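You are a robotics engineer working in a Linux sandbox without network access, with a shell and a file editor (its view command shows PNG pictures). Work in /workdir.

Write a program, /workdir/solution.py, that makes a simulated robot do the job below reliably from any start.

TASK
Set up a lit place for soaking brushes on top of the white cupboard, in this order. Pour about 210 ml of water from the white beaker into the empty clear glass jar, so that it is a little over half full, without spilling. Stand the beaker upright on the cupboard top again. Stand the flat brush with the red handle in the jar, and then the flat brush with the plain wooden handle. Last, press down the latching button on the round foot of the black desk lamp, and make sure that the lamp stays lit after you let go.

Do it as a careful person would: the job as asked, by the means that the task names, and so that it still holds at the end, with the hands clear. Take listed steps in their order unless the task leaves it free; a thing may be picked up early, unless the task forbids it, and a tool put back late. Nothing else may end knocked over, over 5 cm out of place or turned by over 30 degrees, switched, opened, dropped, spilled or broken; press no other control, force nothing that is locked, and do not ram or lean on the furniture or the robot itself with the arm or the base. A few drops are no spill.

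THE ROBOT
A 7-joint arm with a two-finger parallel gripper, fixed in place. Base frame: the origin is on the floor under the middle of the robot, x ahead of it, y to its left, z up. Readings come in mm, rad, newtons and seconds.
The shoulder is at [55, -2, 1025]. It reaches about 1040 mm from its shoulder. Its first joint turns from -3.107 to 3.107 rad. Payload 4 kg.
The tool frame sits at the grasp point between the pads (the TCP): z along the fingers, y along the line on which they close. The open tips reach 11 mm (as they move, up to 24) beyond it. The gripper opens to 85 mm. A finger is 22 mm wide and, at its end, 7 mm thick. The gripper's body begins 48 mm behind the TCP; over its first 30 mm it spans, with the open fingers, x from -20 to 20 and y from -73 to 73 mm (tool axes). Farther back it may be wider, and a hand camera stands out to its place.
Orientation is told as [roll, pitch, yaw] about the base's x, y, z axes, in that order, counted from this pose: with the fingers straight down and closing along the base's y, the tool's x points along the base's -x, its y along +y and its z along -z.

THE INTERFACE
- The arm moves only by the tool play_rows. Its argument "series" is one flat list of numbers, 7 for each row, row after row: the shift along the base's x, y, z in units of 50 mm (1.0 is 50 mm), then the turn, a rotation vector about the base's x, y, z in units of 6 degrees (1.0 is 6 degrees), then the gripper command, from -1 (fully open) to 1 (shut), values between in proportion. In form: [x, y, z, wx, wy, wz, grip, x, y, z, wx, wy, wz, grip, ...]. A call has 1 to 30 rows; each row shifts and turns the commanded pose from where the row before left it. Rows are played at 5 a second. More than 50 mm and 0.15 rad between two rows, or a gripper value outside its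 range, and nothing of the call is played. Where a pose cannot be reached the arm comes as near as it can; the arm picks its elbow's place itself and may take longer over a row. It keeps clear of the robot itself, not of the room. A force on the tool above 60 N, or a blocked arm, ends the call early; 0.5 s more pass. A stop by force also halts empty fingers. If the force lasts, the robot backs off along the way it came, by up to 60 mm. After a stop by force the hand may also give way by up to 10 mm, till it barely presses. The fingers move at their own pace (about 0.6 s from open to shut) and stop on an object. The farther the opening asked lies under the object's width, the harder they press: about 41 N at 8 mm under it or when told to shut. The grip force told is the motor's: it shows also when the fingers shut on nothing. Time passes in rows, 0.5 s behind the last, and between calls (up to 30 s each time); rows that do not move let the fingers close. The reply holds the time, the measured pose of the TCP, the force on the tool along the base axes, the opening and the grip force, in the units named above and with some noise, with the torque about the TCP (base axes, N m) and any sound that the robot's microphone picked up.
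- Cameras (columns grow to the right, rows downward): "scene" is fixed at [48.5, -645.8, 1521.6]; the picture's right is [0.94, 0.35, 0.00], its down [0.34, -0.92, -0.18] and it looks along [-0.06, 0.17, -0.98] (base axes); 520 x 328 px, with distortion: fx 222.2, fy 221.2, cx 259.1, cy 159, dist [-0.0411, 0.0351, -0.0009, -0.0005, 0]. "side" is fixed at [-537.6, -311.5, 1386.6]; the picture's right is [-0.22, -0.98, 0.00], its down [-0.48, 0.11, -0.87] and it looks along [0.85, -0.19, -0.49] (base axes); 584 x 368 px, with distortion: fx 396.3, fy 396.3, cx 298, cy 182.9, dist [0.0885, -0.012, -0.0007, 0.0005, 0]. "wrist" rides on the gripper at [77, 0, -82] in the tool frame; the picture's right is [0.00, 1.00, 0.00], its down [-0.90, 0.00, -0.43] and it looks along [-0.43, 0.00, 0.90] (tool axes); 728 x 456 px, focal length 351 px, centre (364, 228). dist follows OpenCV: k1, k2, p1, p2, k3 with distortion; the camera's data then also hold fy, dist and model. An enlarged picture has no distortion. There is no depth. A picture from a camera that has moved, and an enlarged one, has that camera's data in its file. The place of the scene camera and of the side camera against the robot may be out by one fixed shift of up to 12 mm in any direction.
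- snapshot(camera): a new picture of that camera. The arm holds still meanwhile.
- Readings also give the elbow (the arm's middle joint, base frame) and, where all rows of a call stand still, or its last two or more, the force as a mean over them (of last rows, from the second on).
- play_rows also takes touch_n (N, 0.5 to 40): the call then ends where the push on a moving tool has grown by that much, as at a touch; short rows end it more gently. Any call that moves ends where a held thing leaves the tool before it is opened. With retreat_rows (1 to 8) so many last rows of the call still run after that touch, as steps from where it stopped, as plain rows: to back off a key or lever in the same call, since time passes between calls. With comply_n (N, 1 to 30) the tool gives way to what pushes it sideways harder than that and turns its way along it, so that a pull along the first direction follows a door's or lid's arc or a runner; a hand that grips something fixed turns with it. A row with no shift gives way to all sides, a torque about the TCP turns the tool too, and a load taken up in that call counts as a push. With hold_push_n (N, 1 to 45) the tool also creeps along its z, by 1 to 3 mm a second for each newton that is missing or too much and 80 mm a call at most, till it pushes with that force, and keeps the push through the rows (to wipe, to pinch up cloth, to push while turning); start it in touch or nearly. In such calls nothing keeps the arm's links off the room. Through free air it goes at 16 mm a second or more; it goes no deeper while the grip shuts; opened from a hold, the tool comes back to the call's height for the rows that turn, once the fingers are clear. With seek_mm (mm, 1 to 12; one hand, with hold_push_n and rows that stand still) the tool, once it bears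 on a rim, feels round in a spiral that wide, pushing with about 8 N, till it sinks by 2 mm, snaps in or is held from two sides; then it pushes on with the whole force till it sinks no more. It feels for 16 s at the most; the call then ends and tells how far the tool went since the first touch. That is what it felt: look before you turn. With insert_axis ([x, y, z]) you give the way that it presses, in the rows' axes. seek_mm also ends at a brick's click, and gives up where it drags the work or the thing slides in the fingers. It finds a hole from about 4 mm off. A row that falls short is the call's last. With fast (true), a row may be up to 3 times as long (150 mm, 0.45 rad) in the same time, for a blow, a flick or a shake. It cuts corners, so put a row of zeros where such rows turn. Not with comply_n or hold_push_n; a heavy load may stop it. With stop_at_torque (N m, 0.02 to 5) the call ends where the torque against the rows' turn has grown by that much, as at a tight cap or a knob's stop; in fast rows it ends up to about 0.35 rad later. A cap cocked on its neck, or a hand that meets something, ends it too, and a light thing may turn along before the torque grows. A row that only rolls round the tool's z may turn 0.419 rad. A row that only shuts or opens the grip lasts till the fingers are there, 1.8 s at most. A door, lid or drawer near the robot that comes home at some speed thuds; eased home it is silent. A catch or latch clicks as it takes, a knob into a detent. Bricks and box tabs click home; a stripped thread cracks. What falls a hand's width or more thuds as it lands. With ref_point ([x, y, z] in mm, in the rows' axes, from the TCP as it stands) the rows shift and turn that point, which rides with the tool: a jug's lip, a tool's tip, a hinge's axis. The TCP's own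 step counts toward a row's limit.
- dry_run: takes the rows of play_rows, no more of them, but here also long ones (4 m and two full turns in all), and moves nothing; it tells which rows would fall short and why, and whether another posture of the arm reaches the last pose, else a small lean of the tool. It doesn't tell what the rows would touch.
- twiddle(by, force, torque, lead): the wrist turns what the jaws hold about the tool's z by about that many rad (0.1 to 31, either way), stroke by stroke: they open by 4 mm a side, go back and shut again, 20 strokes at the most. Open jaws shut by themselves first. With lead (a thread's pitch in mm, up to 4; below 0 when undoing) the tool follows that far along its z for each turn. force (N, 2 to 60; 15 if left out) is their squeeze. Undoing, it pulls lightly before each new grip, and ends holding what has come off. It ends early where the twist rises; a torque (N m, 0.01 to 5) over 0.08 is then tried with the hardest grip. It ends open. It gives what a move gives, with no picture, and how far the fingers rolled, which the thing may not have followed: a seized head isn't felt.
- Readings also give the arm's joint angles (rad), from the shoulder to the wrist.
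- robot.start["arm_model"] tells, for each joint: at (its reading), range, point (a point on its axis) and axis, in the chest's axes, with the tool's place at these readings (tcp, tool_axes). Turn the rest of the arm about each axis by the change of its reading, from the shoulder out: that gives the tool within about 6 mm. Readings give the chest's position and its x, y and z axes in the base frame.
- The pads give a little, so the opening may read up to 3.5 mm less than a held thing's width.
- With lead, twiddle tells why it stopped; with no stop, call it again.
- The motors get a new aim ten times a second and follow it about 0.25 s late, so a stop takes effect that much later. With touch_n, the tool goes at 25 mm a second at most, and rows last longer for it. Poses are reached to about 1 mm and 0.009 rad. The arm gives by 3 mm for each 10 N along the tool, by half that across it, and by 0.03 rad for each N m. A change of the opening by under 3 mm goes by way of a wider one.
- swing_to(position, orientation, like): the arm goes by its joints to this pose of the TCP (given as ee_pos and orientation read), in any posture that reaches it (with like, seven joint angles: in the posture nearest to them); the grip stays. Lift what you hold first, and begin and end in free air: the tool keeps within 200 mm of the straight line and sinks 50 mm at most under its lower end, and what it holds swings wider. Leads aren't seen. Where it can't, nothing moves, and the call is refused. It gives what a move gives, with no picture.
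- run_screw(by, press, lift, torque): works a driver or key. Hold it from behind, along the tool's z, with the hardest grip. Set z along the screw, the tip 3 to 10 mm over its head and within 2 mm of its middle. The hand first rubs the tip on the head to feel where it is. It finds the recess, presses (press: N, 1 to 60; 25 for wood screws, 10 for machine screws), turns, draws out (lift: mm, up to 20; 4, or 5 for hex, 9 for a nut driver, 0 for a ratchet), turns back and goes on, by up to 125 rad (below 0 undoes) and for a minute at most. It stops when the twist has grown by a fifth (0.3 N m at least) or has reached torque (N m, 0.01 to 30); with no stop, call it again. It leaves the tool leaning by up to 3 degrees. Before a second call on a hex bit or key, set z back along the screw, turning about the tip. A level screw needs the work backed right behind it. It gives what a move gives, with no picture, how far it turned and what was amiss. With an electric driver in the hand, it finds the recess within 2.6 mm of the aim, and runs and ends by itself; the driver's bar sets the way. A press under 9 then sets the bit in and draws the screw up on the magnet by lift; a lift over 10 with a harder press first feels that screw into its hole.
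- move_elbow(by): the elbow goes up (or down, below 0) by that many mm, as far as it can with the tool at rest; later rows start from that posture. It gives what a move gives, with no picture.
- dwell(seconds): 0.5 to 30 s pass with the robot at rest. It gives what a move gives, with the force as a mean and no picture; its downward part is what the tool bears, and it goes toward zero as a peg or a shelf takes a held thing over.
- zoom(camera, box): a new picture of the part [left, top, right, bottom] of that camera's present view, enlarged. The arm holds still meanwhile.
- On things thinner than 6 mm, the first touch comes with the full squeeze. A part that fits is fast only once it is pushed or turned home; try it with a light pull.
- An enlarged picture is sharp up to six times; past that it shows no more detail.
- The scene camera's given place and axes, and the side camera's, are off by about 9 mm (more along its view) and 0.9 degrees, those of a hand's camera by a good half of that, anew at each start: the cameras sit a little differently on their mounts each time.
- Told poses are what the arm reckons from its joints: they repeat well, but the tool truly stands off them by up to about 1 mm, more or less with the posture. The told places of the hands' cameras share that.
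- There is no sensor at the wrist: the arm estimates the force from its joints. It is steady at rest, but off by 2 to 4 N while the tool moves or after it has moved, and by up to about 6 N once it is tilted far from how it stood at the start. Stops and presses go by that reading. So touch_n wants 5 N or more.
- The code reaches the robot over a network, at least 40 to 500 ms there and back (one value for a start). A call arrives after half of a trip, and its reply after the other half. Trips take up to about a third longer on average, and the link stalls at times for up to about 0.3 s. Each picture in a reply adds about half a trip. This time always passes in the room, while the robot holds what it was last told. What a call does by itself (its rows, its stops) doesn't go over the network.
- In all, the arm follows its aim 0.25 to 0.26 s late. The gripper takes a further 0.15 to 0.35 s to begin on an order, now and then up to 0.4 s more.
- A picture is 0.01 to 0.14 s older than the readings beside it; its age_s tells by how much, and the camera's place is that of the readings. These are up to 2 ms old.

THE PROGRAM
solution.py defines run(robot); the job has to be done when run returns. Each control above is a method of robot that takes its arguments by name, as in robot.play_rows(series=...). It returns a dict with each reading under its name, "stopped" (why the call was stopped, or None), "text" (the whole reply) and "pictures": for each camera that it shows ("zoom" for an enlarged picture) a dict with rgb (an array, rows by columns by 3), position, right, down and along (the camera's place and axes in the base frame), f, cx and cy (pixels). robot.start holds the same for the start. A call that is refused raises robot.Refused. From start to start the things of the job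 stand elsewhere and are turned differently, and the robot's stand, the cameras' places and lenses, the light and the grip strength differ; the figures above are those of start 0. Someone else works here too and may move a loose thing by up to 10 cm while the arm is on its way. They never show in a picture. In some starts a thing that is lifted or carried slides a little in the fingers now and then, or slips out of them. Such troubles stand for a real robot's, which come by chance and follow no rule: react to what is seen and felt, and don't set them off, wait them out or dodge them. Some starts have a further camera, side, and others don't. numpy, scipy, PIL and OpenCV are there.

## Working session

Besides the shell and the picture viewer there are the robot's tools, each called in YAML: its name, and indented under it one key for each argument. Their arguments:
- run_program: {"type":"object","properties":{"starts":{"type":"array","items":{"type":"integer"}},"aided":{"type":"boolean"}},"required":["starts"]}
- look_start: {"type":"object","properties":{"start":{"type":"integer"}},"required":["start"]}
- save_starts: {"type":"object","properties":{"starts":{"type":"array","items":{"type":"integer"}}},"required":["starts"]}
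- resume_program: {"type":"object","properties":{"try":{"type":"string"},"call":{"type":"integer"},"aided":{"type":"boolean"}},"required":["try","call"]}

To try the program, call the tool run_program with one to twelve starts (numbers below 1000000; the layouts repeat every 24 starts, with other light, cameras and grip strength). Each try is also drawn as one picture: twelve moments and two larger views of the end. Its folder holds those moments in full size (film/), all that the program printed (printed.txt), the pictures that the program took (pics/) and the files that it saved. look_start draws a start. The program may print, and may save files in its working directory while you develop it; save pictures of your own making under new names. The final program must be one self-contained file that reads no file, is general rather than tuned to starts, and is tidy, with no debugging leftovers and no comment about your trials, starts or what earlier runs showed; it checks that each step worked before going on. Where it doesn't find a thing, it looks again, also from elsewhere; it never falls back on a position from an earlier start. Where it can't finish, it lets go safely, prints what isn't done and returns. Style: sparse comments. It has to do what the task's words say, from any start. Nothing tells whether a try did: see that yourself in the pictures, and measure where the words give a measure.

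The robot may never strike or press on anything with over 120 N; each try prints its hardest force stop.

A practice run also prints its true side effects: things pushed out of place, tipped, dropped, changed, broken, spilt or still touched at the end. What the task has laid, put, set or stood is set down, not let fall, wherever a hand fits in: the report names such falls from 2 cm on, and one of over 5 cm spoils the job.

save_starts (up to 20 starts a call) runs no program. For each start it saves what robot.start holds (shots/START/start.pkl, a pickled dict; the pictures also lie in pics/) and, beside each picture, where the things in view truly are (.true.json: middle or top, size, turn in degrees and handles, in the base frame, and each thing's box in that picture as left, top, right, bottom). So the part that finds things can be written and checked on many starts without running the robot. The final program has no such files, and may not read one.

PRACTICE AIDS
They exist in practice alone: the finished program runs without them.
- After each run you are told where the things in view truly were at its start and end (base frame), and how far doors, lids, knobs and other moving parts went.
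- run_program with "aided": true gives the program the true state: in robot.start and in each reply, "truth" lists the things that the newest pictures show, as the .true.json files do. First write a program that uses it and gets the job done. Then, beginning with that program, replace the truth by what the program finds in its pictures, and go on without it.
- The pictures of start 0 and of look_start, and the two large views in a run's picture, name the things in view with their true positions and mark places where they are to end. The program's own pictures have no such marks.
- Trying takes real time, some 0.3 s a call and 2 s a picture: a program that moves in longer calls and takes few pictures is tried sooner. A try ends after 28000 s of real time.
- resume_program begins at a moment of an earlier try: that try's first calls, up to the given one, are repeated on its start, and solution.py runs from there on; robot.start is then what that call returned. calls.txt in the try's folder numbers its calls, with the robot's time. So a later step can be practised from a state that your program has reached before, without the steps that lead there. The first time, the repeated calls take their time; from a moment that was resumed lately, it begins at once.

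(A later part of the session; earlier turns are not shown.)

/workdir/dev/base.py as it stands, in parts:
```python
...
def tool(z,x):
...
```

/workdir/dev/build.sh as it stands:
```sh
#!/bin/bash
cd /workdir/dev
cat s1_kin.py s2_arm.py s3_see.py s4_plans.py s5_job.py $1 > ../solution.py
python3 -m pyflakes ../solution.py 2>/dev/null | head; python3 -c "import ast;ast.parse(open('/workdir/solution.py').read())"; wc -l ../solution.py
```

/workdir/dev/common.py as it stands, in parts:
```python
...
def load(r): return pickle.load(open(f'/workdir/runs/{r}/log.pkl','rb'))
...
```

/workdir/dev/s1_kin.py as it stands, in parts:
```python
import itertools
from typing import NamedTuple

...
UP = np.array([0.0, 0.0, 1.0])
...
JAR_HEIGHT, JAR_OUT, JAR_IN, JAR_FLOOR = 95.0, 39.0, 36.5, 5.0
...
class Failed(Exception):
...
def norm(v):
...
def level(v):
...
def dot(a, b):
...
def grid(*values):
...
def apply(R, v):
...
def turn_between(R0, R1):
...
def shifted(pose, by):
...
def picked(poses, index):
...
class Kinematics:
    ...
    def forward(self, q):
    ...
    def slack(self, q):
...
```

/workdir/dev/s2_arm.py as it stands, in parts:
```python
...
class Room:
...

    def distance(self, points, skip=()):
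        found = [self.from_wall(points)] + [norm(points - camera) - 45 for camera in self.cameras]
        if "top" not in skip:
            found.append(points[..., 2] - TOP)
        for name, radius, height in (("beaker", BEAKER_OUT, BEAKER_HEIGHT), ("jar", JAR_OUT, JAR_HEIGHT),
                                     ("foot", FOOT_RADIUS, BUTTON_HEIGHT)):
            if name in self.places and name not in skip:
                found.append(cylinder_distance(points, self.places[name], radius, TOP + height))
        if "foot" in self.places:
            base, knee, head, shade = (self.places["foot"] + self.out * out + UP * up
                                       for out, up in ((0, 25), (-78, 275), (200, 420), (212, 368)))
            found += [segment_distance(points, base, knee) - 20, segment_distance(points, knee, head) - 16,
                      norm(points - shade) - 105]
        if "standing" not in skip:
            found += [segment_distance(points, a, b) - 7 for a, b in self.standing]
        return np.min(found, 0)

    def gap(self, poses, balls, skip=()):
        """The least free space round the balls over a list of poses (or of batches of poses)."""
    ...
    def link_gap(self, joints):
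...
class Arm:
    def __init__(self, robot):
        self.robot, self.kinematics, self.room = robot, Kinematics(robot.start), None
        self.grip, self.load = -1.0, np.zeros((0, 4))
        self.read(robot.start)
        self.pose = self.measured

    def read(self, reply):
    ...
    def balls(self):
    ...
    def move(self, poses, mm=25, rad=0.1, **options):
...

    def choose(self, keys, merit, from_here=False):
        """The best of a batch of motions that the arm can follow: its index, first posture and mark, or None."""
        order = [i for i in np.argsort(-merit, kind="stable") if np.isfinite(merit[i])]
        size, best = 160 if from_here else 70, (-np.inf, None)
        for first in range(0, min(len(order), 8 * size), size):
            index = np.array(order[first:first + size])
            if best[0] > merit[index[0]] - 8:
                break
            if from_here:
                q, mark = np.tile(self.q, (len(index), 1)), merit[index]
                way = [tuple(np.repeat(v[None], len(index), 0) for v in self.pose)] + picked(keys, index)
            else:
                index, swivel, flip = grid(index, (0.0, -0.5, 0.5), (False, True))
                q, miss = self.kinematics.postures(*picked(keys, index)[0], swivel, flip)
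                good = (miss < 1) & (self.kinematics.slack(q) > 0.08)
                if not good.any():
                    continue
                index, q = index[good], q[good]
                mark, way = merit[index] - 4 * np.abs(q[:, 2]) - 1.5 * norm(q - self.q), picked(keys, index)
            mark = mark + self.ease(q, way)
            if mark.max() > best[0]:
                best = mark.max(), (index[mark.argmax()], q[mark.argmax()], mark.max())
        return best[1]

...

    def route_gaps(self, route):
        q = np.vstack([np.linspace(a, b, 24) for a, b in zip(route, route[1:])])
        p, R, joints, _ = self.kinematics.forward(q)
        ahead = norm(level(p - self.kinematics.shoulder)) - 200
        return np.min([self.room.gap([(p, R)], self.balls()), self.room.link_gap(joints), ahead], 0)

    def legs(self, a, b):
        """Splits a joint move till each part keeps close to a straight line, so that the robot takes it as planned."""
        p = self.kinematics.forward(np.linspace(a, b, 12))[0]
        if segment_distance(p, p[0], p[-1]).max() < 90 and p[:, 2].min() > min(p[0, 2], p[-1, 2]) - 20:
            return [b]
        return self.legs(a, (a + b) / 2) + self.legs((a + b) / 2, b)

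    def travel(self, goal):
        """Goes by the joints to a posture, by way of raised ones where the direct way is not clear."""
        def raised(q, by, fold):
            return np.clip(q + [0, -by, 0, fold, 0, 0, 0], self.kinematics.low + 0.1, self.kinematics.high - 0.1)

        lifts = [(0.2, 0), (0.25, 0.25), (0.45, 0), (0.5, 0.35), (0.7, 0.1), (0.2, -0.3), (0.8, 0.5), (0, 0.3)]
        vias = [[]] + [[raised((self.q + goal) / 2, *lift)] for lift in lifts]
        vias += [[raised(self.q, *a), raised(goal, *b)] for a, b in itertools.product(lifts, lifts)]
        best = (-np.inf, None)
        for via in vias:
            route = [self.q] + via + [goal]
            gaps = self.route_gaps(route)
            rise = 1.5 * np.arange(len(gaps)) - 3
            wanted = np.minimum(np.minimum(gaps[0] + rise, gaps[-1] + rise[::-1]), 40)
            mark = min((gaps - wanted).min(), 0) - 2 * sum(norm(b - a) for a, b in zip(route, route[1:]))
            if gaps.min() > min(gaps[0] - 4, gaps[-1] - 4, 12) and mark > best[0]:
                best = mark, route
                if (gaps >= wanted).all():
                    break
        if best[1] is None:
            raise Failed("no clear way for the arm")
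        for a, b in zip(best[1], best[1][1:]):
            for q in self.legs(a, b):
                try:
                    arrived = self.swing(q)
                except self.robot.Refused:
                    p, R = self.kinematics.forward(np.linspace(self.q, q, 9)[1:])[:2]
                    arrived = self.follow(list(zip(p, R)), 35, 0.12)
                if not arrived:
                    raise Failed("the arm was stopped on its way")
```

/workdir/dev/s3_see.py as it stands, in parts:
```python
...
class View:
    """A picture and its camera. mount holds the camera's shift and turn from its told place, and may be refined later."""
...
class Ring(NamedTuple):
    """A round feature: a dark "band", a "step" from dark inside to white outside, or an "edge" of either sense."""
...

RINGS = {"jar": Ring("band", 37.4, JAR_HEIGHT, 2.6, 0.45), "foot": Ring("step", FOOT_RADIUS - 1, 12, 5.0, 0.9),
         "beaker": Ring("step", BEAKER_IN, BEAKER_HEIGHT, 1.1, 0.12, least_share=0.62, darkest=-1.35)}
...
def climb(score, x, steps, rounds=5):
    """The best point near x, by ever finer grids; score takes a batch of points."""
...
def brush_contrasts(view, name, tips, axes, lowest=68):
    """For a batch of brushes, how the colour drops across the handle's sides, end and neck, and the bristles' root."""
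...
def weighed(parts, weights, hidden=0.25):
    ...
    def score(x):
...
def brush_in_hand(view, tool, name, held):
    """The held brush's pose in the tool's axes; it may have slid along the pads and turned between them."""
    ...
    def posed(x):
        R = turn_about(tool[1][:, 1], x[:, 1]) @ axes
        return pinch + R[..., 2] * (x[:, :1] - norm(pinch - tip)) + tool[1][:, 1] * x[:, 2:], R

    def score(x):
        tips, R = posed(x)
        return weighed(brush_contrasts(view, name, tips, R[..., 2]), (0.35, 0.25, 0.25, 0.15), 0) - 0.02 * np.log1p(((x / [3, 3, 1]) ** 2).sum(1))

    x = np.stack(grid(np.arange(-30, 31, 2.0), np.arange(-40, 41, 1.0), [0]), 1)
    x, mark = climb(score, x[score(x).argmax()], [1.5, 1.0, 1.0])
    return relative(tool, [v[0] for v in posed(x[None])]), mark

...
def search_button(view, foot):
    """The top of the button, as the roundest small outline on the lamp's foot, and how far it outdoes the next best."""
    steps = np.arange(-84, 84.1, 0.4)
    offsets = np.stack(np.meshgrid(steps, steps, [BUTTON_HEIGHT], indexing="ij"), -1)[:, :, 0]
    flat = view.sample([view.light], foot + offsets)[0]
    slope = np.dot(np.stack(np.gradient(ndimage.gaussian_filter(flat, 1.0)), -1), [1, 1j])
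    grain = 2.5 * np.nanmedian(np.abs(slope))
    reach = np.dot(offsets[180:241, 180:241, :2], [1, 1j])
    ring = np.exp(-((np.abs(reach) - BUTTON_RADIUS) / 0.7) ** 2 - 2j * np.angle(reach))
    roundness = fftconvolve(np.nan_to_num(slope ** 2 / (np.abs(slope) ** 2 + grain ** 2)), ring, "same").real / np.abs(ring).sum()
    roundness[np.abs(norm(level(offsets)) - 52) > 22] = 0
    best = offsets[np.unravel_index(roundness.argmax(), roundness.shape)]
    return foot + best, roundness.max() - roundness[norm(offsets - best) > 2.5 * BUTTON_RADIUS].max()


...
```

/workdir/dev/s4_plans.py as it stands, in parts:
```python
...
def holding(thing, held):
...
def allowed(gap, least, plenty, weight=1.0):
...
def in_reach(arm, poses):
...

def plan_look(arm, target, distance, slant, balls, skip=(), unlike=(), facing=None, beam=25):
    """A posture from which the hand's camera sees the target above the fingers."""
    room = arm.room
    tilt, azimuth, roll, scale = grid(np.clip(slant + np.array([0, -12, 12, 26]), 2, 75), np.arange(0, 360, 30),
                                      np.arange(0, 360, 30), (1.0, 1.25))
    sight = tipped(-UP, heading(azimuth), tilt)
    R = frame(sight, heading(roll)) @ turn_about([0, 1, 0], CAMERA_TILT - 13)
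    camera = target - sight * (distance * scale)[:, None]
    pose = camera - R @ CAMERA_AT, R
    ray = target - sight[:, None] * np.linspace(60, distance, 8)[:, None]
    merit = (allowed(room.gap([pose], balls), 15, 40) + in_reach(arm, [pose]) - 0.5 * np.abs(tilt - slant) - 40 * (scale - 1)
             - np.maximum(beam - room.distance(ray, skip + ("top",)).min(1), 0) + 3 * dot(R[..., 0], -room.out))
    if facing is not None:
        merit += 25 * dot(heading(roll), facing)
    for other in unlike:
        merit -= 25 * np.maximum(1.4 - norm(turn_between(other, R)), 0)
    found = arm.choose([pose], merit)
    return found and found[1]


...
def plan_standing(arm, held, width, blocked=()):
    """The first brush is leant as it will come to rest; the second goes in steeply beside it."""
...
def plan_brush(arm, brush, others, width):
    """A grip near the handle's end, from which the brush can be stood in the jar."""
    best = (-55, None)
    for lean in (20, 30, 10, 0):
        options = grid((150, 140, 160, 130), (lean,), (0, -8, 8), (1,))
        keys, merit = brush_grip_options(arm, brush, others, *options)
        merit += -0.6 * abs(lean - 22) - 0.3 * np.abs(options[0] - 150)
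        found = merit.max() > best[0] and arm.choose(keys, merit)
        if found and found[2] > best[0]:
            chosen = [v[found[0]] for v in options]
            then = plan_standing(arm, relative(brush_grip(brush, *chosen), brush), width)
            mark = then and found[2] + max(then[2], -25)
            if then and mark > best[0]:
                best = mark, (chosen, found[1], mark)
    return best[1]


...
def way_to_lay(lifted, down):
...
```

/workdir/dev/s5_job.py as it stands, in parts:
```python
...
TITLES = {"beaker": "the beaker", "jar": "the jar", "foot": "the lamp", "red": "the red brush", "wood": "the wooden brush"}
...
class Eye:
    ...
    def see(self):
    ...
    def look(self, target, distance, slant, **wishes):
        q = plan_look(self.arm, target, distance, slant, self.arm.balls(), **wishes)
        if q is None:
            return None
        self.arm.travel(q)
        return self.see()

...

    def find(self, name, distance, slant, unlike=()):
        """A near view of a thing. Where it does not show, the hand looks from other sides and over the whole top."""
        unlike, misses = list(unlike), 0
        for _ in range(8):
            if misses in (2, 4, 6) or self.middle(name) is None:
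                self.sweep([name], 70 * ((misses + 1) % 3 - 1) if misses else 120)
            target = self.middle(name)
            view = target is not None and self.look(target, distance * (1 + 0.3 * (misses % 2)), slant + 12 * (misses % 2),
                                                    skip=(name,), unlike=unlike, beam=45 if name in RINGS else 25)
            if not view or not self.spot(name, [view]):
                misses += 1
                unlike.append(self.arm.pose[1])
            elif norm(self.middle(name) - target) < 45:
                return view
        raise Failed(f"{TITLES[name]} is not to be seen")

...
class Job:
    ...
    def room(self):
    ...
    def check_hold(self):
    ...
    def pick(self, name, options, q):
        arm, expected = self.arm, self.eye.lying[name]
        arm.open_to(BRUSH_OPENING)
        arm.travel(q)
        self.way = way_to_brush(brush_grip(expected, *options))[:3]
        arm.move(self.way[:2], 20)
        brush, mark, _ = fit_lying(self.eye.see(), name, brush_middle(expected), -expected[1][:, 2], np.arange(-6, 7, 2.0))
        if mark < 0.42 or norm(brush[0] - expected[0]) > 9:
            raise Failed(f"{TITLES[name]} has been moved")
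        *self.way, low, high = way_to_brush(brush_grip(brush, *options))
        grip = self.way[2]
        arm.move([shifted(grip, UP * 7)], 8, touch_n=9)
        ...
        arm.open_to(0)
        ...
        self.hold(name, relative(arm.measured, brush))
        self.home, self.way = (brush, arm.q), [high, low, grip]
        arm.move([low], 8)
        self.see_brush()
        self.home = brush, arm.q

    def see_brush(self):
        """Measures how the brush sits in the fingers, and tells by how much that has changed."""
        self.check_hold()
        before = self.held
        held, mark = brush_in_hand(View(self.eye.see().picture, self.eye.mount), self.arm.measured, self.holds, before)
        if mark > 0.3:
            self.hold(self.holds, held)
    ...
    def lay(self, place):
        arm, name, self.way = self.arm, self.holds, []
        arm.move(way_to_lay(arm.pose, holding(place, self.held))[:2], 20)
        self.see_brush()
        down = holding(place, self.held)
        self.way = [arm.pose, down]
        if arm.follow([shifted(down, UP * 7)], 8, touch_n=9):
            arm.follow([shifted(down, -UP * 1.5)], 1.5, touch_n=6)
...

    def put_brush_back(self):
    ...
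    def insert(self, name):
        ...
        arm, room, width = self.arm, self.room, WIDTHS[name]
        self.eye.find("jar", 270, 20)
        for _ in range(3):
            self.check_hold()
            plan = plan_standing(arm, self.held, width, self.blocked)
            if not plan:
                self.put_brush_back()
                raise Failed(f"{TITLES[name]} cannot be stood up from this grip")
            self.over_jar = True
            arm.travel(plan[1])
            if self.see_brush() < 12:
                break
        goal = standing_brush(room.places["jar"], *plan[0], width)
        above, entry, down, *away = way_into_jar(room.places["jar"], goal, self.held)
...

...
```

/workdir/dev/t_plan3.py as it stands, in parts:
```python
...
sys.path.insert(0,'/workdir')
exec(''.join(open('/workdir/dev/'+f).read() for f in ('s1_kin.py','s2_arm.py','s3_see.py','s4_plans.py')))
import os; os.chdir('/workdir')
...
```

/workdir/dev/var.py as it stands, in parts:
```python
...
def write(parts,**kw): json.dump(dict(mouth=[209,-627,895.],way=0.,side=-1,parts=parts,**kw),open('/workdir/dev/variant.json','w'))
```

View /workdir/pics/a.png

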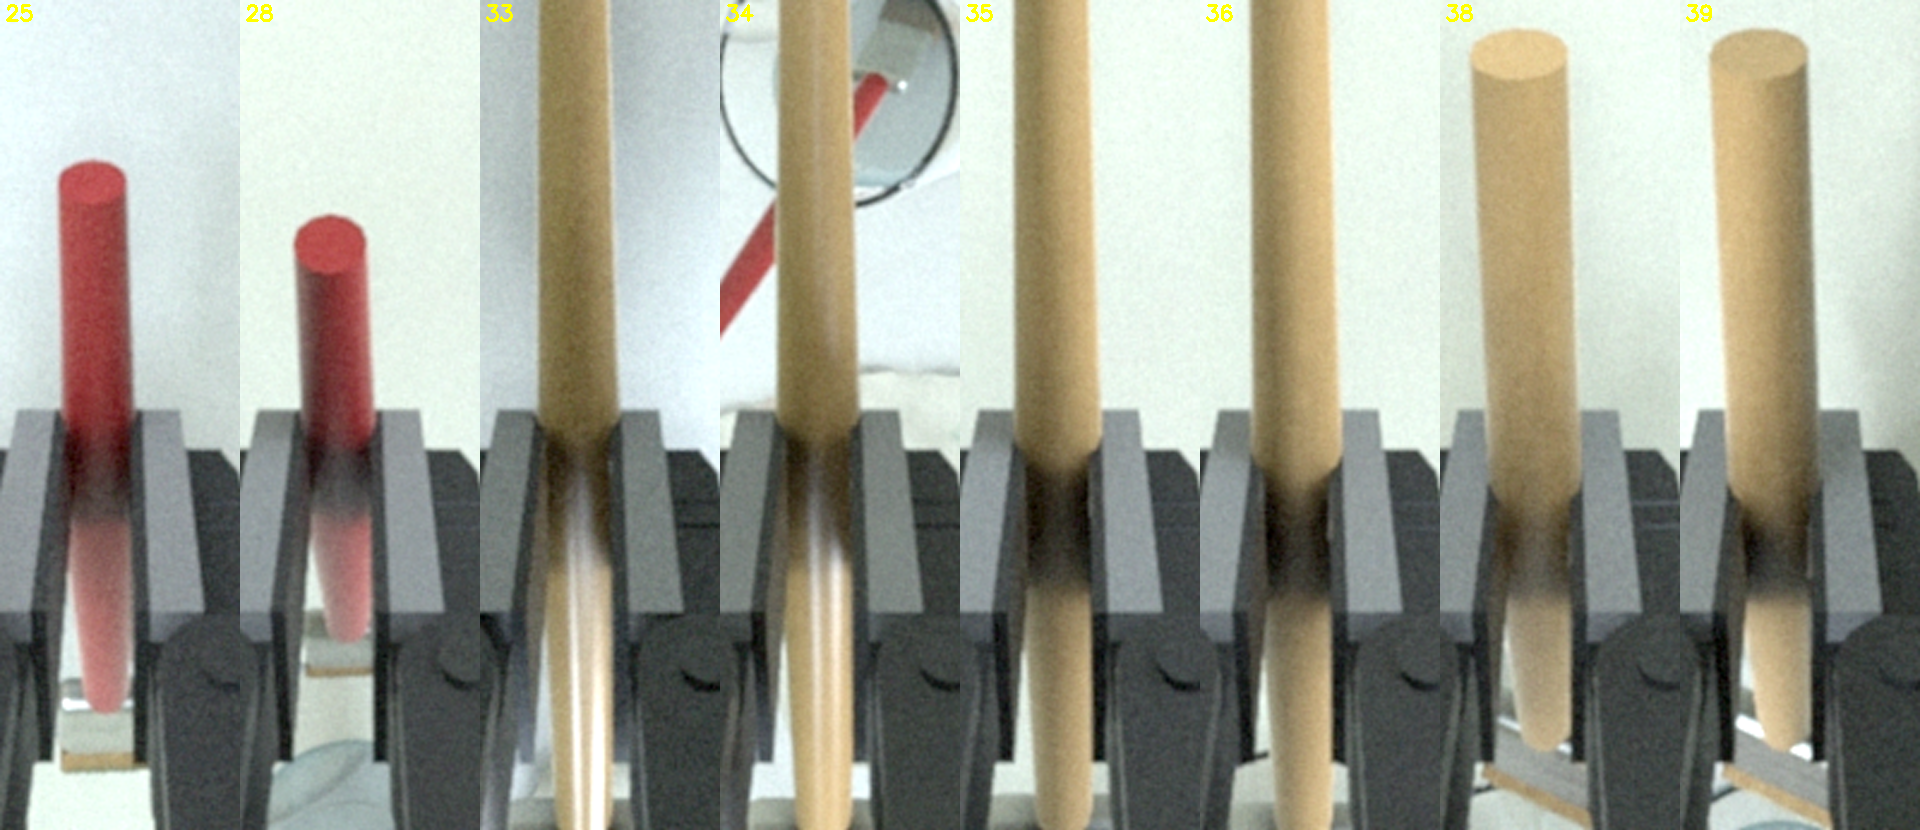

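```bash
cd /workdir/dev; python3 - <<'E'
s=open('s2_arm.py').read()
a=s.index('    def route_gaps('); b=s.index('    def legs(')
s=s[:a]+'''    def overhang(self, p, R):
        """How far the thing in the hand is beyond the part of the top that is known."""
        return self.room.overhang(p + apply(R, self.load[:, :3].mean(0))) if len(self.load) else 0 * p[..., 0]

    def sweep_of(self, a, b):
        """For a batch of joint moves, the free space at each stage and the greatest overhang."""
        a, b = np.broadcast_arrays(np.atleast_2d(a), np.atleast_2d(b))
        p, R, joints, _ = self.kinematics.forward(np.linspace(a, b, 24, axis=1).reshape(-1, 7))
        ahead = norm(level(p - self.kinematics.shoulder)) - 200
        gaps = np.min([self.room.gap([(p, R)], self.balls()), self.room.link_gap(joints), ahead], 0)
        return gaps.reshape(-1, 24), self.overhang(p, R).reshape(-1, 24).max(1)

    def route_to(self, goal):
        """The postures on a clear way to the goal: none between, or one or two drawn from round the direct way."""
        (direct,), _ = self.sweep_of(self.q, goal)
        rise, least = 1.5 * np.arange(24) - 3, min(direct[0] - 4, direct[-1] - 4, 12)
        leaving, arriving = np.minimum(direct[0] + rise, 40), np.minimum(direct[-1] + rise[::-1], 40)

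        def cost(a, b, wanted):
            gaps, overhang = self.sweep_of(a, b)
            return np.where(gaps.min(1) < least, np.inf, np.maximum(wanted - gaps, 0).max(1) + 2 * norm(b - a) + 0.08 * overhang)

        routes = [(cost(self.q, goal, np.minimum(leaving, arriving))[0], [])]
        if routes[0][0] > 2 * norm(goal - self.q) + 3:
            vias = np.linspace(self.q, goal, 9).repeat(24, 0)
            vias += self.chance.normal([0, -0.2, 0, 0, 0, 0, 0], [0.3, 0.25, 0.1, 0.3, 0.25, 0.3, 0.2], vias.shape) * self.chance.uniform(0.3, 1.4, (len(vias), 1))
            vias = vias[self.kinematics.slack(vias) > 0.12]
            out, back = cost(self.q, vias, leaving), cost(vias, goal, arriving)
            i, j = grid(np.argsort(out + norm(vias - self.q))[:12], np.argsort(back + norm(vias - goal))[:12])
            routes += [(mark, [via]) for mark, via in zip(out + back + 1, vias)]
            routes += [(mark, [a, b]) for mark, a, b in zip(out[i] + cost(vias[i], vias[j], 40) + back[j] + 2, vias[i], vias[j])]
        mark, route = min(routes, key=lambda found: found[0])
        return [self.q, *route, goal] if np.isfinite(mark) else None

'''+s[b:]
a=s.index('    def travel('); b=s.index('            for q in self.legs(a, b):')
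s=s[:a]+'''    def travel(self, goal):
        route = self.route_to(goal) or self.route_to(goal)
        if route is None:
            raise Failed("there is no clear way for the arm")
        for a, b in zip(route, route[1:]):
'''+s[b:]
s=s.replace('''        self.grip, self.load = -1.0, np.zeros((0, 4))
''','''        self.grip, self.load, self.chance = -1.0, np.zeros((0, 4)), np.random.default_rng(0)
''')
s=s.replace('''    def distance(self, points, skip=()):''','''    def overhang(self, points):
        first = min(dot(place, self.along) for place in self.places.values())
        return np.maximum(np.maximum(dot(points - self.front, self.out) + 50, first + 30 - dot(points, self.along)), 0)

    def distance(self, points, skip=()):''')
s=s.replace('def choose(self, keys, merit, from_here=False):','def choose(self, keys, merit, from_here=False, near=None):')
s=s.replace('''                mark, way = merit[index] - 4 * np.abs(q[:, 2]) - 1.5 * norm(q - self.q), picked(keys, index)
''','''                detour = 1.5 * norm(q - self.q) + (0 if near is None else 6 * norm(q - near))
                mark, way = merit[index] - 4 * np.abs(q[:, 2]) - detour, picked(keys, index)
''')
open('s2_arm.py','w').write(s)
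s=open('s1_kin.py').read(); s=s.replace('import itertools\n',''); open('s1_kin.py','w').write(s)

s=open('s4_plans.py').read()
s=s.replace('def plan_look(arm, target, distance, slant, balls, skip=(), unlike=(), facing=None, beam=25):','def plan_look(arm, target, distance, slant, skip=(), unlike=(), like=None, facing=None, beam=25):')
s=s.replace('merit = (allowed(room.gap([pose], balls), 15, 40) + in_reach(arm, [pose]) - 0.5 * np.abs(tilt - slant) - 40 * (scale - 1)\n','merit = (allowed(room.gap([pose], arm.balls()), 15, 40) + in_reach(arm, [pose]) - 0.5 * np.abs(tilt - slant) - 40 * (scale - 1)\n')
s=s.replace('''3 * dot(R[..., 0], -room.out))
''','''3 * dot(R[..., 0], -room.out)
             - 0.2 * arm.overhang(*pose))
    if like is not None:
        merit -= 15 * norm(turn_between(arm.kinematics.forward(like[None])[1], R))
''')
s=s.replace('''    found = arm.choose([pose], merit)
''','''    found = arm.choose([pose], merit, near=like)
''')
s=s.replace('''    """A grip near the handle's end, from which the brush can be stood in the jar."""
    best = (-55, None)
    for lean in (20, 30, 10, 0):
        options = grid((150, 140, 160, 130), (lean,), (0, -8, 8), (1,))
''','''    """A grip from which the camera sees the handle's end and neck, and the brush can be stood in the jar."""
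    best = (-50, None)
    for lean, spots in ((20, (150, 140, 160, 130)), (30, (150, 140, 160, 130)), (12, (140, 130))):
        options = grid(spots, (lean,), (0, -8, 8), (1,))
''')
open('s4_plans.py','w').write(s)

s=open('s3_see.py').read()
s=s.replace('''        return pinch + R[..., 2] * (x[:, :1] - norm(pinch - tip)) + tool[1][:, 1] * x[:, 2:], R
''','''        return pinch + R[..., 2] * (x[:, :1] - norm(pinch - tip)) + x[:, 2:] @ tool[1].T[1:], R
''')
s=s.replace('''        return weighed(brush_contrasts(view, name, tips, R[..., 2]), (0.35, 0.25, 0.25, 0.15), 0) - 0.02 * np.log1p(((x / [3, 3, 1]) ** 2).sum(1))

    x = np.stack(grid(np.arange(-30, 31, 2.0), np.arange(-40, 41, 1.0), [0]), 1)
    x, mark = climb(score, x[score(x).argmax()], [1.5, 1.0, 1.0])
''','''        unlikely = 0.02 * np.log1p(((x / [3, 3, 1, 3]) ** 2).sum(1))
        return weighed(brush_contrasts(view, name, tips, R[..., 2]), (0.35, 0.25, 0.25, 0.15), 0) - unlikely

    x = np.stack(grid(np.arange(-30, 31, 2.0), np.arange(-40, 41, 1.0), [0], (-12, -6, 0)), 1)
    x, mark = climb(score, x[score(x).argmax()], [1.5, 1.0, 1.0, 2.0], 7)
''')
s=s.replace('grain = 2.5 * np.nanmedian(np.abs(slope))','grain = 2.5 * np.nanmedian(np.abs(slope)) + 1e-3')
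s=s.replace('Ring("band", 37.4, JAR_HEIGHT, 2.6, 0.45)','Ring("band", 37.4, JAR_HEIGHT, 2.6, 0.45, least_share=0.38)')
open('s3_see.py','w').write(s)

s=open('s5_job.py').read()
s=s.replace('plan_look(self.arm, target, distance, slant, self.arm.balls(), **wishes)','plan_look(self.arm, target, distance, slant, **wishes)')
s=s.replace('def find(self, name, distance, slant, unlike=()):','def find(self, name, distance, slant, unlike=(), like=None):')
s=s.replace('skip=(name,), unlike=unlike, beam=45 if name in RINGS else 25)','skip=(name,), unlike=unlike, like=like, beam=45 if name in RINGS else 25)')
s=s.replace('''        self.home, self.way = (brush, arm.q), [high, low, grip]
        arm.move([low], 8)
        self.see_brush()
        self.home = brush, arm.q

    def see_brush(self):
        """Measures how the brush sits in the fingers, and tells by how much that has changed."""
        self.check_hold()
        before = self.held
        held, mark = brush_in_hand(View(self.eye.see().picture, self.eye.mount), self.arm.measured, self.holds, before)
''','''        self.home, self.way = (brush, q), [high, low, grip]
        arm.move([low], 8)

    def see_brush(self, view):
        """Measures how the brush sits in the fingers, and tells by how much that has changed."""
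        self.check_hold()
        before = self.held
        held, mark = brush_in_hand(View(view.picture, view.mount), self.arm.measured, self.holds, before)
''')
s=s.replace('''        arm, name, self.way = self.arm, self.holds, []
        arm.move(way_to_lay(arm.pose, holding(place, self.held))[:2], 20)
        self.see_brush()
        down = holding(place, self.held)
        self.way = [arm.pose, down]
''','''        arm, name, down = self.arm, self.holds, holding(place, self.held)
        self.way = [shifted(arm.pose, UP * 80), arm.pose, *way_to_lay(arm.pose, down)]
        arm.move(self.way[2:4], 20)
        self.way = [shifted(down, UP * 100), down]
''')
s=s.replace('''        self.eye.find("jar", 270, 20)
        for _ in range(3):
            self.check_hold()
            plan = plan_standing(arm, self.held, width, self.blocked)
            if not plan:
                self.put_brush_back()
                raise Failed(f"{TITLES[name]} cannot be stood up from this grip")
            self.over_jar = True
            arm.travel(plan[1])
            if self.see_brush() < 12:
                break
''','''
        def planned():
            plan = plan_standing(arm, self.held, width, self.blocked)
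            if not plan:
                self.put_brush_back()
                raise Failed(f"{TITLES[name]} cannot be stood up from this grip")
            return plan

        self.see_brush(self.eye.find("jar", 300, 20, like=planned()[1]))
        self.over_jar = True
        for _ in range(3):
            plan = planned()
            arm.travel(plan[1])
            if self.see_brush(self.eye.see()) < 12:
                break
''')
open('s5_job.py','w').write(s)
E
python3 t_inhand.py 017_start96 017_start113 | cut -c1-150; python3 t_plan3.py
```

```text
start96 24 fetch/pick red mark 0.66 prior [-29.9  -0.1  21.2] -0.1 est [-30.3  -0.8  22.4] 0.9 true [-30.6  -0.   21.6] 2.2 y0.00
start96 25 insert/find red mark 0.76 prior [-30.6  -0.7  22.1] 1.6 est [-30.9   0.   21.9] 1.2 true [-31.    0.4  21.2] 13.1 y0.08
start96 26 stand_brush/insert red mark 0.77 prior [-30.6  -0.7  22.1] 1.6 est [-31.6   0.1  21.7] 0.9 true [-30.8  -0.   20.7] 3.2 y0.02
start96 31 fetch/pick wood mark 0.79 prior [-46.7  -0.5  42.4] 20.1 est [-45.9  -0.4  42.6] 21.4 true [-45.7  -0.2  42.1] 21.1 y0.00
start96 32 insert/find wood mark 0.88 prior [-46.3  -0.4  43.3] 21.2 est [-44.2   0.5  41. ] 22.2 true [-46.1  -0.6  42. ] 22.5 y-0.01
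start96 33 stand_brush/insert wood mark 0.73 prior [-46.3  -0.4  43.3] 21.2 est [-46.1  -0.   42.6] 21.9 true [-46.1   0.1  42.2] 21.1 y-0.00
start113 21 fetch/pick red mark 0.66 prior [-46.5   0.2  42.3] 20.1 est [-46.9  -0.1  43.9] 20.5 true [-46.9  -0.2  42.6] 22.1 y-0.01
start113 25 fetch/pick red mark 0.71 prior [-46.7  -0.   42.1] 20.0 est [-46.8  -0.5  43.6] 20.5 true [-46.6  -0.6  42.6] 22.0 y0.01
start113 26 insert/find red mark 0.68 prior [-46.1  -0.5  42.7] 20.9 est [-44.3  -0.5  50.9] 27.9 true [-44.4   1.2  48.8] 29.5 y-0.01
start113 27 stand_brush/insert red mark 0.62 prior [-46.1  -0.5  42.7] 20.9 est [-44.4  -0.9  51.8] 27.9 true [-45.    0.3  49.1] 33.7 y0.18
start113 28 stand_brush/insert red mark 0.56 prior [-42.9  -0.7  49.2] 28.8 est [-43.9  -0.8  50.6] 29.6 true [-44.8  -0.   50. ] -27.3 y-0.00
start113 33 fetch/pick wood mark 0.51 prior [-30.2  -0.3  21.6] 0.0 est [-30.4  -0.8  21.8] -0.1 true [-31.2   0.2  21.7] 0.9 y-0.01
start113 34 insert/find wood mark 0.54 prior [-30.2  -0.8  21.7] 0.2 est [-30.9  -0.5  22.6] 0.5 true [-31.1   0.4  21. ] 10.8 y-0.07
start113 35 stand_brush/insert wood mark 0.49 prior [-30.2  -0.8  21.7] 0.2 est [-32.   -1.1  27.2] 7.7 true [-32.1   0.3  19.1] -8.2 y-0.09
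start113 36 stand_brush/insert wood mark 0.49 prior [-31.8  -0.8  26.1] 8.1 est [-33.7  -1.   29.4] 8.6 true [-33.1   0.3  16.4] 4.0 y-0.04
start113 37 insert/find wood mark 0.70 prior [-33.8  -1.   26. ] 7.4 est [-33.9  -1.2  30. ] 15.3 true [-31.4   0.1  23.8] 18.3 y-0.00
start113 38 stand_brush/insert wood mark 0.55 prior [-33.8  -1.   26. ] 7.4 est [-36.4  -1.1  30.7] 15.1 true [-32.8   0.3  22.8] -8.2 y-0.08
start113 39 stand_brush/insert wood mark 0.61 prior [-36.8  -1.2  31.4] 14.7 est [-36.2  -1.4  31.4] 15.2 true [-32.1   0.6  22.5] 17.8 y0.01
0 relay [100   0   0   1] | [150  20   0   1] -11 az-15 [ 28   9 158] -6 1.2s | [150  20   0   1] -17 az75 [4 9 0] -9 0.6s | gap 4.6
1 [140  12  -8   1] -31 az-15 [ 28   9 158] -7 0.5s | [150  20   0   1] -17 az-105 [  4   9 180] -9 0.6s | gap 4.6
2 [130  12   8   1] -46 az-135 [ 28   9 180] -4 0.3s | relay [120   0   0  -1] | [150  20   0   1] -16 az150 [4 9 0] -11 1.2s | gap 4.5
3 [150  20   0   1] -12 az-15 [ 28   9 158] -6 0.6s | relay [85  0  0  1] | [150  20   0   1] -13 az-105 [  4   9 180] -9 1.4s | gap 4.6
4 relay [ 75 -15  -8   1] | [160  20  -8   1] -26 az-30 [ 28   9 158] -6 0.8s | relay [75 15 -8 -1] | [150  20   0   1] -14 az-105 [  4   9 180] -9 1.3s | gap 4.5
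5 relay [140   0   0   1] | [150  20   0   1] -12 az-120 [ 28   9 180] -2 0.7s | [140  12   8   1] -31 az-30 [  4   9 180] -9 0.4s | gap 4.6
6 [150  20   0   1] -13 az-180 [ 28   9 202] -7 0.5s | [140  12   0   1] -45 az-105 [  4  13 180] -28 0.4s | gap 0.5
7 relay [100   0   0   1] | [150  20   0   1] -7 az-135 [ 28   9 180] -3 0.7s | relay [85  0  0  1] | [150  20   0   1] -13 az-45 [  4   9 180] -9 1.3s | gap 4.6
8 [150  20   0   1] -12 az-15 [ 28   9 158] -6 0.5s | [150  20   0   1] -16 az-105 [  4   9 180] -9 0.6s | gap 4.6
9 [150  20   0   1] -11 az-45 [ 28   9 180] -3 0.4s | relay [ 85 -15   0   1] | [140  12   0   1] -26 az-120 [  4   9 180] -14 1.0s | gap 4.5
10 relay [100   0   8  -1] | [140  12   0   1] -25 az165 [ 28   9 202] -7 1.2s | relay [85  0  0  1] | [150  20   0   1] -21 az-135 [  4   9 180] -13 1.3s | gap 2.7
11 [140  12   0   1] -17 az-149 [ 28   9 180] -3 0.5s | [150  20   0   1] -14 az-60 [  4   9 180] -9 0.6s | gap 4.6
12 relay [75  0  0 -1] | [150  30   0   1] -13 az60 [28  9  0] -5 1.0s | relay [85  0  0  1] | [150  20   0   1] -19 az135 [4 9 0] -14 1.4s | gap 4.5
13 [140  12   0   1] -15 az-165 [ 28   9 180] -4 0.5s | [150  20   0   1] -25 az135 [4 9 0] -14 0.5s | gap 2.7
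14 [150  20   0   1] -11 az-135 [ 28   9 180] -2 0.4s | [150  20  -8   1] -41 az-60 [  4   9 180] -9 0.9s | gap 4.5
15 [150  20   0   1] -15 az-45 [ 28   9 180] -3 0.4s | relay [85  0 -8 -1] | [150  30   0   1] -17 az-135 [  4   9 180] -8 1.3s | gap 4.6
16 [140  12   0   1] -19 az165 [ 28   9 202] -7 0.5s | relay [75  0  8  1] | [150  30   0   1] -17 az-120 [  4   9 180] -9 1.3s | gap 4.5
17 [150  20   0   1] -16 az-180 [ 28   9 202] -8 0.5s | relay [85  0  0  1] | [150  30   0   1] -17 az105 [4 9 0] -8 1.3s | gap 4.5
18 [150  20   0   1] -10 az-165 [ 28   9 202] -7 0.4s | [150  20   0   1] -19 az135 [4 9 0] -13 0.6s | gap 2.7
19 relay [120   0  -8   1] | [140  12   0   1] -20 az-180 [ 28   9 202] -7 1.0s | [150  20   0   1] -14 az-105 [  4   9 180] -9 0.6s | gap 4.5
20 [150  30   0   1] -28 az-165 [ 28   9 202] -6 0.5s | relay [75  0  0 -1] | [150  20   0   1] -18 az135 [4 9 0] -14 1.2s | gap 2.7
21 [150  20   0   1] -9 az-120 [ 28   9 180] -3 0.4s | [150  20   0   1] -16 az-30 [  4   9 180] -9 0.5s | gap 4.6
22 [150  20  -8   1] -24 az-45 [ 28   9 180] -3 0.5s | [140  12   0   1] -27 az45 [4 9 0] -14 0.4s | gap 4.6
23 [140  12   0   1] -26 az-180 [ 28   9 202] -7 0.5s | [150  20  -8   1] -28 az-105 [  4   9 180] -10 0.5s | gap 4.5
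```

```bash
cd /workdir/dev; ./build.sh trace.py
```

```text
1743 ../solution.py
```

run_program:
  starts: [96,121,122,124,126,127]
  aided: true

```text
start 96: the program ran to its end; ended at 312 s after 143 calls; force stops 0; side effects: none; picture: runs/018_start96/film.png
truly, at the start (base frame, mm): white beaker middle [29.0, -477.0, 860.0], turned -25.0 degrees; water jar middle [243.0, -741.0, 847.0], turned -20.0 degrees; supply cupboard top top [350.0, -598.0, 800.0], turned -180.0 degrees; red flat brush middle [429.0, -552.0, 805.0], turned 89.0 degrees; water jar top [243.0, -741.0, 805.0], turned -20.0 degrees; wooden paste brush middle [341.0, -625.0, 805.0], turned -81.0 degrees; desk lamp switch middle [553.0, -658.0, 822.0], slid to -0.0 (shut 0.0, open 2.0)
truly, at the end (base frame, mm): white beaker middle [31.0, -479.0, 860.0], turned -20.0 degrees; water jar middle [243.0, -741.0, 847.0], turned -20.0 degrees; supply cupboard top top [350.0, -598.0, 800.0], turned -180.0 degrees; red flat brush middle [221.0, -749.0, 886.0], turned 21.0 degrees; water jar top [243.0, -741.0, 805.0], turned -20.0 degrees; wooden paste brush middle [241.0, -773.0, 903.0], turned 84.0 degrees; desk lamp switch middle [553.0, -658.0, 822.0], slid to -0.0 (shut 0.0, open 2.0); paint rag middle [229.0, -535.0, 801.0], its own corners [[124.0, -434.0, 801.0], [125.0, -629.0, 801.0], [322.0, -629.0, 802.0], [321.0, -435.0, 802.0]], 100% lying open
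truly, parts that move: desk lamp switch slides from 0 (shut) to 2 (open) mm: -0 at the start, -0 to 2 on the way, -0 at the end; right supply cupboard door turns from 0 (shut) to 108 (open) degrees: 0 at the start, 0 to 0 on the way, 0 at the end; left supply cupboard door turns from 0 (shut) to 108 (open) degrees: 0 at the start, 0 to 0 on the way, 0 at the end
The jar holds about 213 ml.
solution.py:822: RuntimeWarning: invalid value encountered in divide
  roundness = fftconvolve(np.nan_to_num(slope ** 2 / (np.abs(slope) ** 2 + grain ** 2)), ring, "same").real / np.abs(ring).sum()
Done: both brushes stand in the water and the lamp is lit.

start 121: the program ran to its end; ended at 247 s after 130 calls; force stops 0; side effects: none; picture: runs/018_start121/film.png
truly, at the start (base frame, mm): white beaker middle [447.0, -575.0, 860.0], turned 49.0 degrees; water jar middle [555.0, -496.0, 847.0], turned -101.0 degrees; supply cupboard top top [600.0, -246.0, 800.0], turned -135.0 degrees; red flat brush middle [615.0, -72.0, 805.0], turned 137.0 degrees; water jar top [555.0, -496.0, 805.0], turned -101.0 degrees; wooden paste brush middle [629.0, -355.0, 805.0], turned -46.0 degrees; desk lamp switch middle [786.0, -144.0, 822.0], slid to -0.0 (shut 0.0, open 2.0); paint rag middle [466.0, -289.0, 801.0], its own corners [[320.0, -290.0, 801.0], [457.0, -429.0, 801.0], [598.0, -292.0, 801.0], [462.0, -153.0, 802.0]], 100% lying open
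truly, at the end (base frame, mm): white beaker middle [447.0, -576.0, 860.0], turned 48.0 degrees; water jar middle [555.0, -496.0, 847.0], turned -101.0 degrees; supply cupboard top top [600.0, -246.0, 800.0], turned -135.0 degrees; red flat brush middle [535.0, -508.0, 886.0], turned 34.0 degrees; water jar top [555.0, -496.0, 805.0], turned -101.0 degrees; wooden paste brush middle [563.0, -528.0, 901.0], turned 109.0 degrees; desk lamp switch middle [786.0, -144.0, 822.0], slid to -0.0 (shut 0.0, open 2.0); paint rag middle [470.0, -289.0, 801.0], its own corners [[324.0, -294.0, 801.0], [464.0, -429.0, 801.0], [602.0, -288.0, 802.0], [462.0, -153.0, 802.0]], 100% lying open
truly, parts that move: desk lamp switch slides from 0 (shut) to 2 (open) mm: -0 at the start, -0 to 1.6 on the way, -0 at the end; left supply cupboard door turns from 0 (shut) to 108 (open) degrees: 0 at the start, 0 to 0 on the way, 0 at the end; right supply cupboard door turns from 0 (shut) to 108 (open) degrees: 0 at the start, 0 to 0 on the way, 0 at the end
The jar holds about 211 ml.
solution.py:822: RuntimeWarning: invalid value encountered in divide
  roundness = fftconvolve(np.nan_to_num(slope ** 2 / (np.abs(slope) ** 2 + grain ** 2)), ring, "same").real / np.abs(ring).sum()
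Done: both brushes stand in the water and the lamp is lit.

start 122: the program ran to its end; ended at 366 s after 182 calls; force stops 0; side effects: none; picture: runs/018_start122/film.png
truly, at the start (base frame, mm): white beaker middle [56.0, -640.0, 860.0], turned 12.0 degrees; water jar middle [95.0, -426.0, 847.0], turned 135.0 degrees; supply cupboard top top [400.0, -498.0, 800.0], turned 180.0 degrees; red flat brush middle [504.0, -543.0, 805.0], turned -98.0 degrees; water jar top [95.0, -426.0, 805.0], turned 135.0 degrees; wooden paste brush middle [273.0, -590.0, 805.0], turned 85.0 degrees; desk lamp switch middle [603.0, -558.0, 822.0], slid to -0.0 (shut 0.0, open 2.0)
truly, at the end (base frame, mm): white beaker middle [52.0, -638.0, 860.0], turned 9.0 degrees; water jar middle [95.0, -426.0, 847.0], turned 135.0 degrees; supply cupboard top top [400.0, -498.0, 800.0], turned 180.0 degrees; red flat brush middle [75.0, -438.0, 886.0], turned 30.0 degrees; water jar top [95.0, -426.0, 805.0], turned 135.0 degrees; wooden paste brush middle [68.0, -410.0, 905.0], turned -24.0 degrees; desk lamp switch middle [603.0, -558.0, 822.0], slid to -0.0 (shut 0.0, open 2.0); paint rag middle [275.0, -434.0, 801.0], its own corners [[171.0, -332.0, 801.0], [170.0, -527.0, 801.0], [367.0, -529.0, 802.0], [368.0, -335.0, 802.0]], 100% lying open
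truly, parts that move: desk lamp switch slides from 0 (shut) to 2 (open) mm: -0 at the start, -0 to 1.4 on the way, -0 at the end; left supply cupboard door turns from 0 (shut) to 108 (open) degrees: 0 at the start, 0 to 0 on the way, 0 at the end; right supply cupboard door turns from 0 (shut) to 108 (open) degrees: 0 at the start, 0 to 0 on the way, 0 at the end
The jar holds about 209 ml.
Trying again: the fingers have missed the red brush.
solution.py:822: RuntimeWarning: invalid value encountered in divide
  roundness = fftconvolve(np.nan_to_num(slope ** 2 / (np.abs(slope) ** 2 + grain ** 2)), ring, "same").real / np.abs(ring).sum()
Done: both brushes stand in the water and the lamp is lit.

start 124: the program ran to its end; ended at 436 s after 222 calls; force stops 0; side effects: none; picture: runs/018_start124/film.png
truly, at the start (base frame, mm): white beaker middle [67.0, -451.0, 860.0], turned 47.0 degrees; water jar middle [145.0, -621.0, 847.0], turned 152.0 degrees; supply cupboard top top [400.0, -498.0, 800.0], turned -180.0 degrees; red flat brush middle [471.0, -467.0, 805.0], turned 109.0 degrees; water jar top [145.0, -621.0, 805.0], turned 152.0 degrees; wooden paste brush middle [366.0, -640.0, 805.0], turned 10.0 degrees; desk lamp switch middle [603.0, -558.0, 822.0], slid to -0.0 (shut 0.0, open 2.0); paint rag middle [275.0, -434.0, 801.0], its own corners [[171.0, -332.0, 801.0], [170.0, -527.0, 801.0], [367.0, -529.0, 802.0], [368.0, -335.0, 802.0]], 100% lying open; desk lamp middle [650.0, -486.0, 1028.0], turned 180.0 degrees
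truly, at the end (base frame, mm): white beaker middle [66.0, -452.0, 860.0], turned 45.0 degrees; water jar middle [145.0, -621.0, 847.0], turned 152.0 degrees; supply cupboard top top [400.0, -498.0, 800.0], turned -180.0 degrees; red flat brush middle [166.0, -610.0, 886.0], turned -149.0 degrees; water jar top [145.0, -621.0, 805.0], turned 152.0 degrees; wooden paste brush middle [167.0, -643.0, 904.0], turned 134.0 degrees; desk lamp switch middle [603.0, -558.0, 822.0], slid to -0.0 (shut 0.0, open 2.0); desk lamp middle [650.0, -486.0, 1028.0], turned -180.0 degrees; paint rag middle [275.0, -435.0, 801.0], its own corners [[171.0, -333.0, 801.0], [170.0, -527.0, 801.0], [367.0, -530.0, 802.0], [368.0, -335.0, 802.0]], 100% lying open
truly, parts that move: desk lamp switch slides from 0 (shut) to 2 (open) mm: -0 at the start, -0 to 2 on the way, -0 at the end; right supply cupboard door turns from 0 (shut) to 108 (open) degrees: 0 at the start, 0 to 0 on the way, 0 at the end; left supply cupboard door turns from 0 (shut) to 108 (open) degrees: 0 at the start, 0 to 0 on the way, 0 at the end
The jar holds about 212 ml.
solution.py:822: RuntimeWarning: invalid value encountered in divide
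  roundness = fftconvolve(np.nan_to_num(slope ** 2 / (np.abs(slope) ** 2 + grain ** 2)), ring, "same").real / np.abs(ring).sum()
Trying again: the arm was stopped on its way.
Trying again: the arm was stopped on its way.
Trying again: the arm was stopped on its way.
Trying again: the arm was stopped on its way.
Stopped: the arm was stopped on its way. Not done: switching the lamp on; checking that the brushes still stand.

start 126: the program ran to its end; ended at 339 s after 147 calls; force stops 0; side effects: none; picture: runs/018_start126/film.png
truly, at the start (base frame, mm): white beaker middle [392.0, -418.0, 860.0], turned -11.0 degrees; water jar middle [538.0, -529.0, 847.0], turned 51.0 degrees; supply cupboard top top [635.0, -210.0, 800.0], turned -135.0 degrees; red flat brush middle [608.0, -85.0, 805.0], turned -45.0 degrees; water jar top [538.0, -529.0, 805.0], turned 51.0 degrees; wooden paste brush middle [578.0, -125.0, 805.0], turned 137.0 degrees; desk lamp switch middle [821.0, -109.0, 822.0], slid to -0.0 (shut 0.0, open 2.0); paint rag middle [502.0, -254.0, 801.0], its own corners [[356.0, -255.0, 801.0], [493.0, -393.0, 801.0], [634.0, -256.0, 802.0], [498.0, -118.0, 802.0]], 100% lying open
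truly, at the end (base frame, mm): white beaker middle [390.0, -419.0, 860.0], turned -8.0 degrees; water jar middle [538.0, -529.0, 847.0], turned 51.0 degrees; supply cupboard top top [635.0, -210.0, 800.0], turned -135.0 degrees; red flat brush middle [543.0, -505.0, 886.0], turned -105.0 degrees; water jar top [538.0, -529.0, 805.0], turned 51.0 degrees; wooden paste brush middle [506.0, -530.0, 904.0], turned 1.0 degrees; paint rag middle [502.0, -254.0, 801.0], its own corners [[356.0, -255.0, 801.0], [493.0, -393.0, 801.0], [634.0, -256.0, 802.0], [498.0, -118.0, 802.0]], 100% lying open
truly, parts that move: desk lamp switch slides from 0 (shut) to 2 (open) mm: -0 at the start, -0 to 1.4 on the way, -0 at the end; right supply cupboard door turns from 0 (shut) to 108 (open) degrees: 0 at the start, 0 to 0 on the way, 0 at the end; left supply cupboard door turns from 0 (shut) to 108 (open) degrees: 0 at the start, 0 to 0 on the way, 0 at the end
The jar holds about 206 ml.
Trying again: the arm was stopped on its way.
solution.py:822: RuntimeWarning: invalid value encountered in divide
  roundness = fftconvolve(np.nan_to_num(slope ** 2 / (np.abs(slope) ** 2 + grain ** 2)), ring, "same").real / np.abs(ring).sum()
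Done: both brushes stand in the water and the lamp is lit.

start 127: the program ran to its end; ended at 307 s after 168 calls; force stops 0; side effects: none; picture: runs/018_start127/film.png
truly, at the start (base frame, mm): white beaker middle [228.0, -372.0, 860.0], turned -3.0 degrees; water jar middle [335.0, -453.0, 847.0], turned 13.0 degrees; supply cupboard top top [494.0, -140.0, 800.0], turned -135.0 degrees; red flat brush middle [590.0, -141.0, 805.0], turned 129.0 degrees; water jar top [335.0, -453.0, 805.0], turned 13.0 degrees; wooden paste brush middle [482.0, -255.0, 806.0], turned 125.0 degrees; desk lamp switch middle [680.0, -38.0, 822.0], slid to -0.0 (shut 0.0, open 2.0); paint rag middle [360.0, -183.0, 801.0], its own corners [[214.0, -184.0, 801.0], [351.0, -323.0, 801.0], [492.0, -186.0, 802.0], [356.0, -47.0, 802.0]], 100% lying open
truly, at the end (base frame, mm): white beaker middle [227.0, -371.0, 860.0], turned -6.0 degrees; water jar middle [335.0, -453.0, 847.0], turned 13.0 degrees; supply cupboard top top [494.0, -140.0, 800.0], turned -135.0 degrees; red flat brush middle [325.0, -475.0, 886.0], turned 62.0 degrees; water jar top [335.0, -453.0, 805.0], turned 13.0 degrees; wooden paste brush middle [303.0, -446.0, 904.0], turned -7.0 degrees; desk lamp switch middle [680.0, -38.0, 822.0], slid to -0.0 (shut 0.0, open 2.0); paint rag middle [360.0, -183.0, 801.0], its own corners [[214.0, -184.0, 801.0], [351.0, -323.0, 801.0], [492.0, -186.0, 802.0], [356.0, -47.0, 802.0]], 100% lying open
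truly, parts that move: desk lamp switch slides from 0 (shut) to 2 (open) mm: -0 at the start, -0 to 1.7 on the way, -0 at the end; left supply cupboard door turns from 0 (shut) to 108 (open) degrees: 0 at the start, 0 to 0 on the way, 0 at the end; right supply cupboard door turns from 0 (shut) to 108 (open) degrees: 0 at the start, 0 to 0 on the way, 0 at the end
The jar holds about 211 ml.
solution.py:822: RuntimeWarning: invalid value encountered in divide
  roundness = fftconvolve(np.nan_to_num(slope ** 2 / (np.abs(slope) ** 2 + grain ** 2)), ring, "same").real / np.abs(ring).sum()
Done: both brushes stand in the water and the lamp is lit.
```

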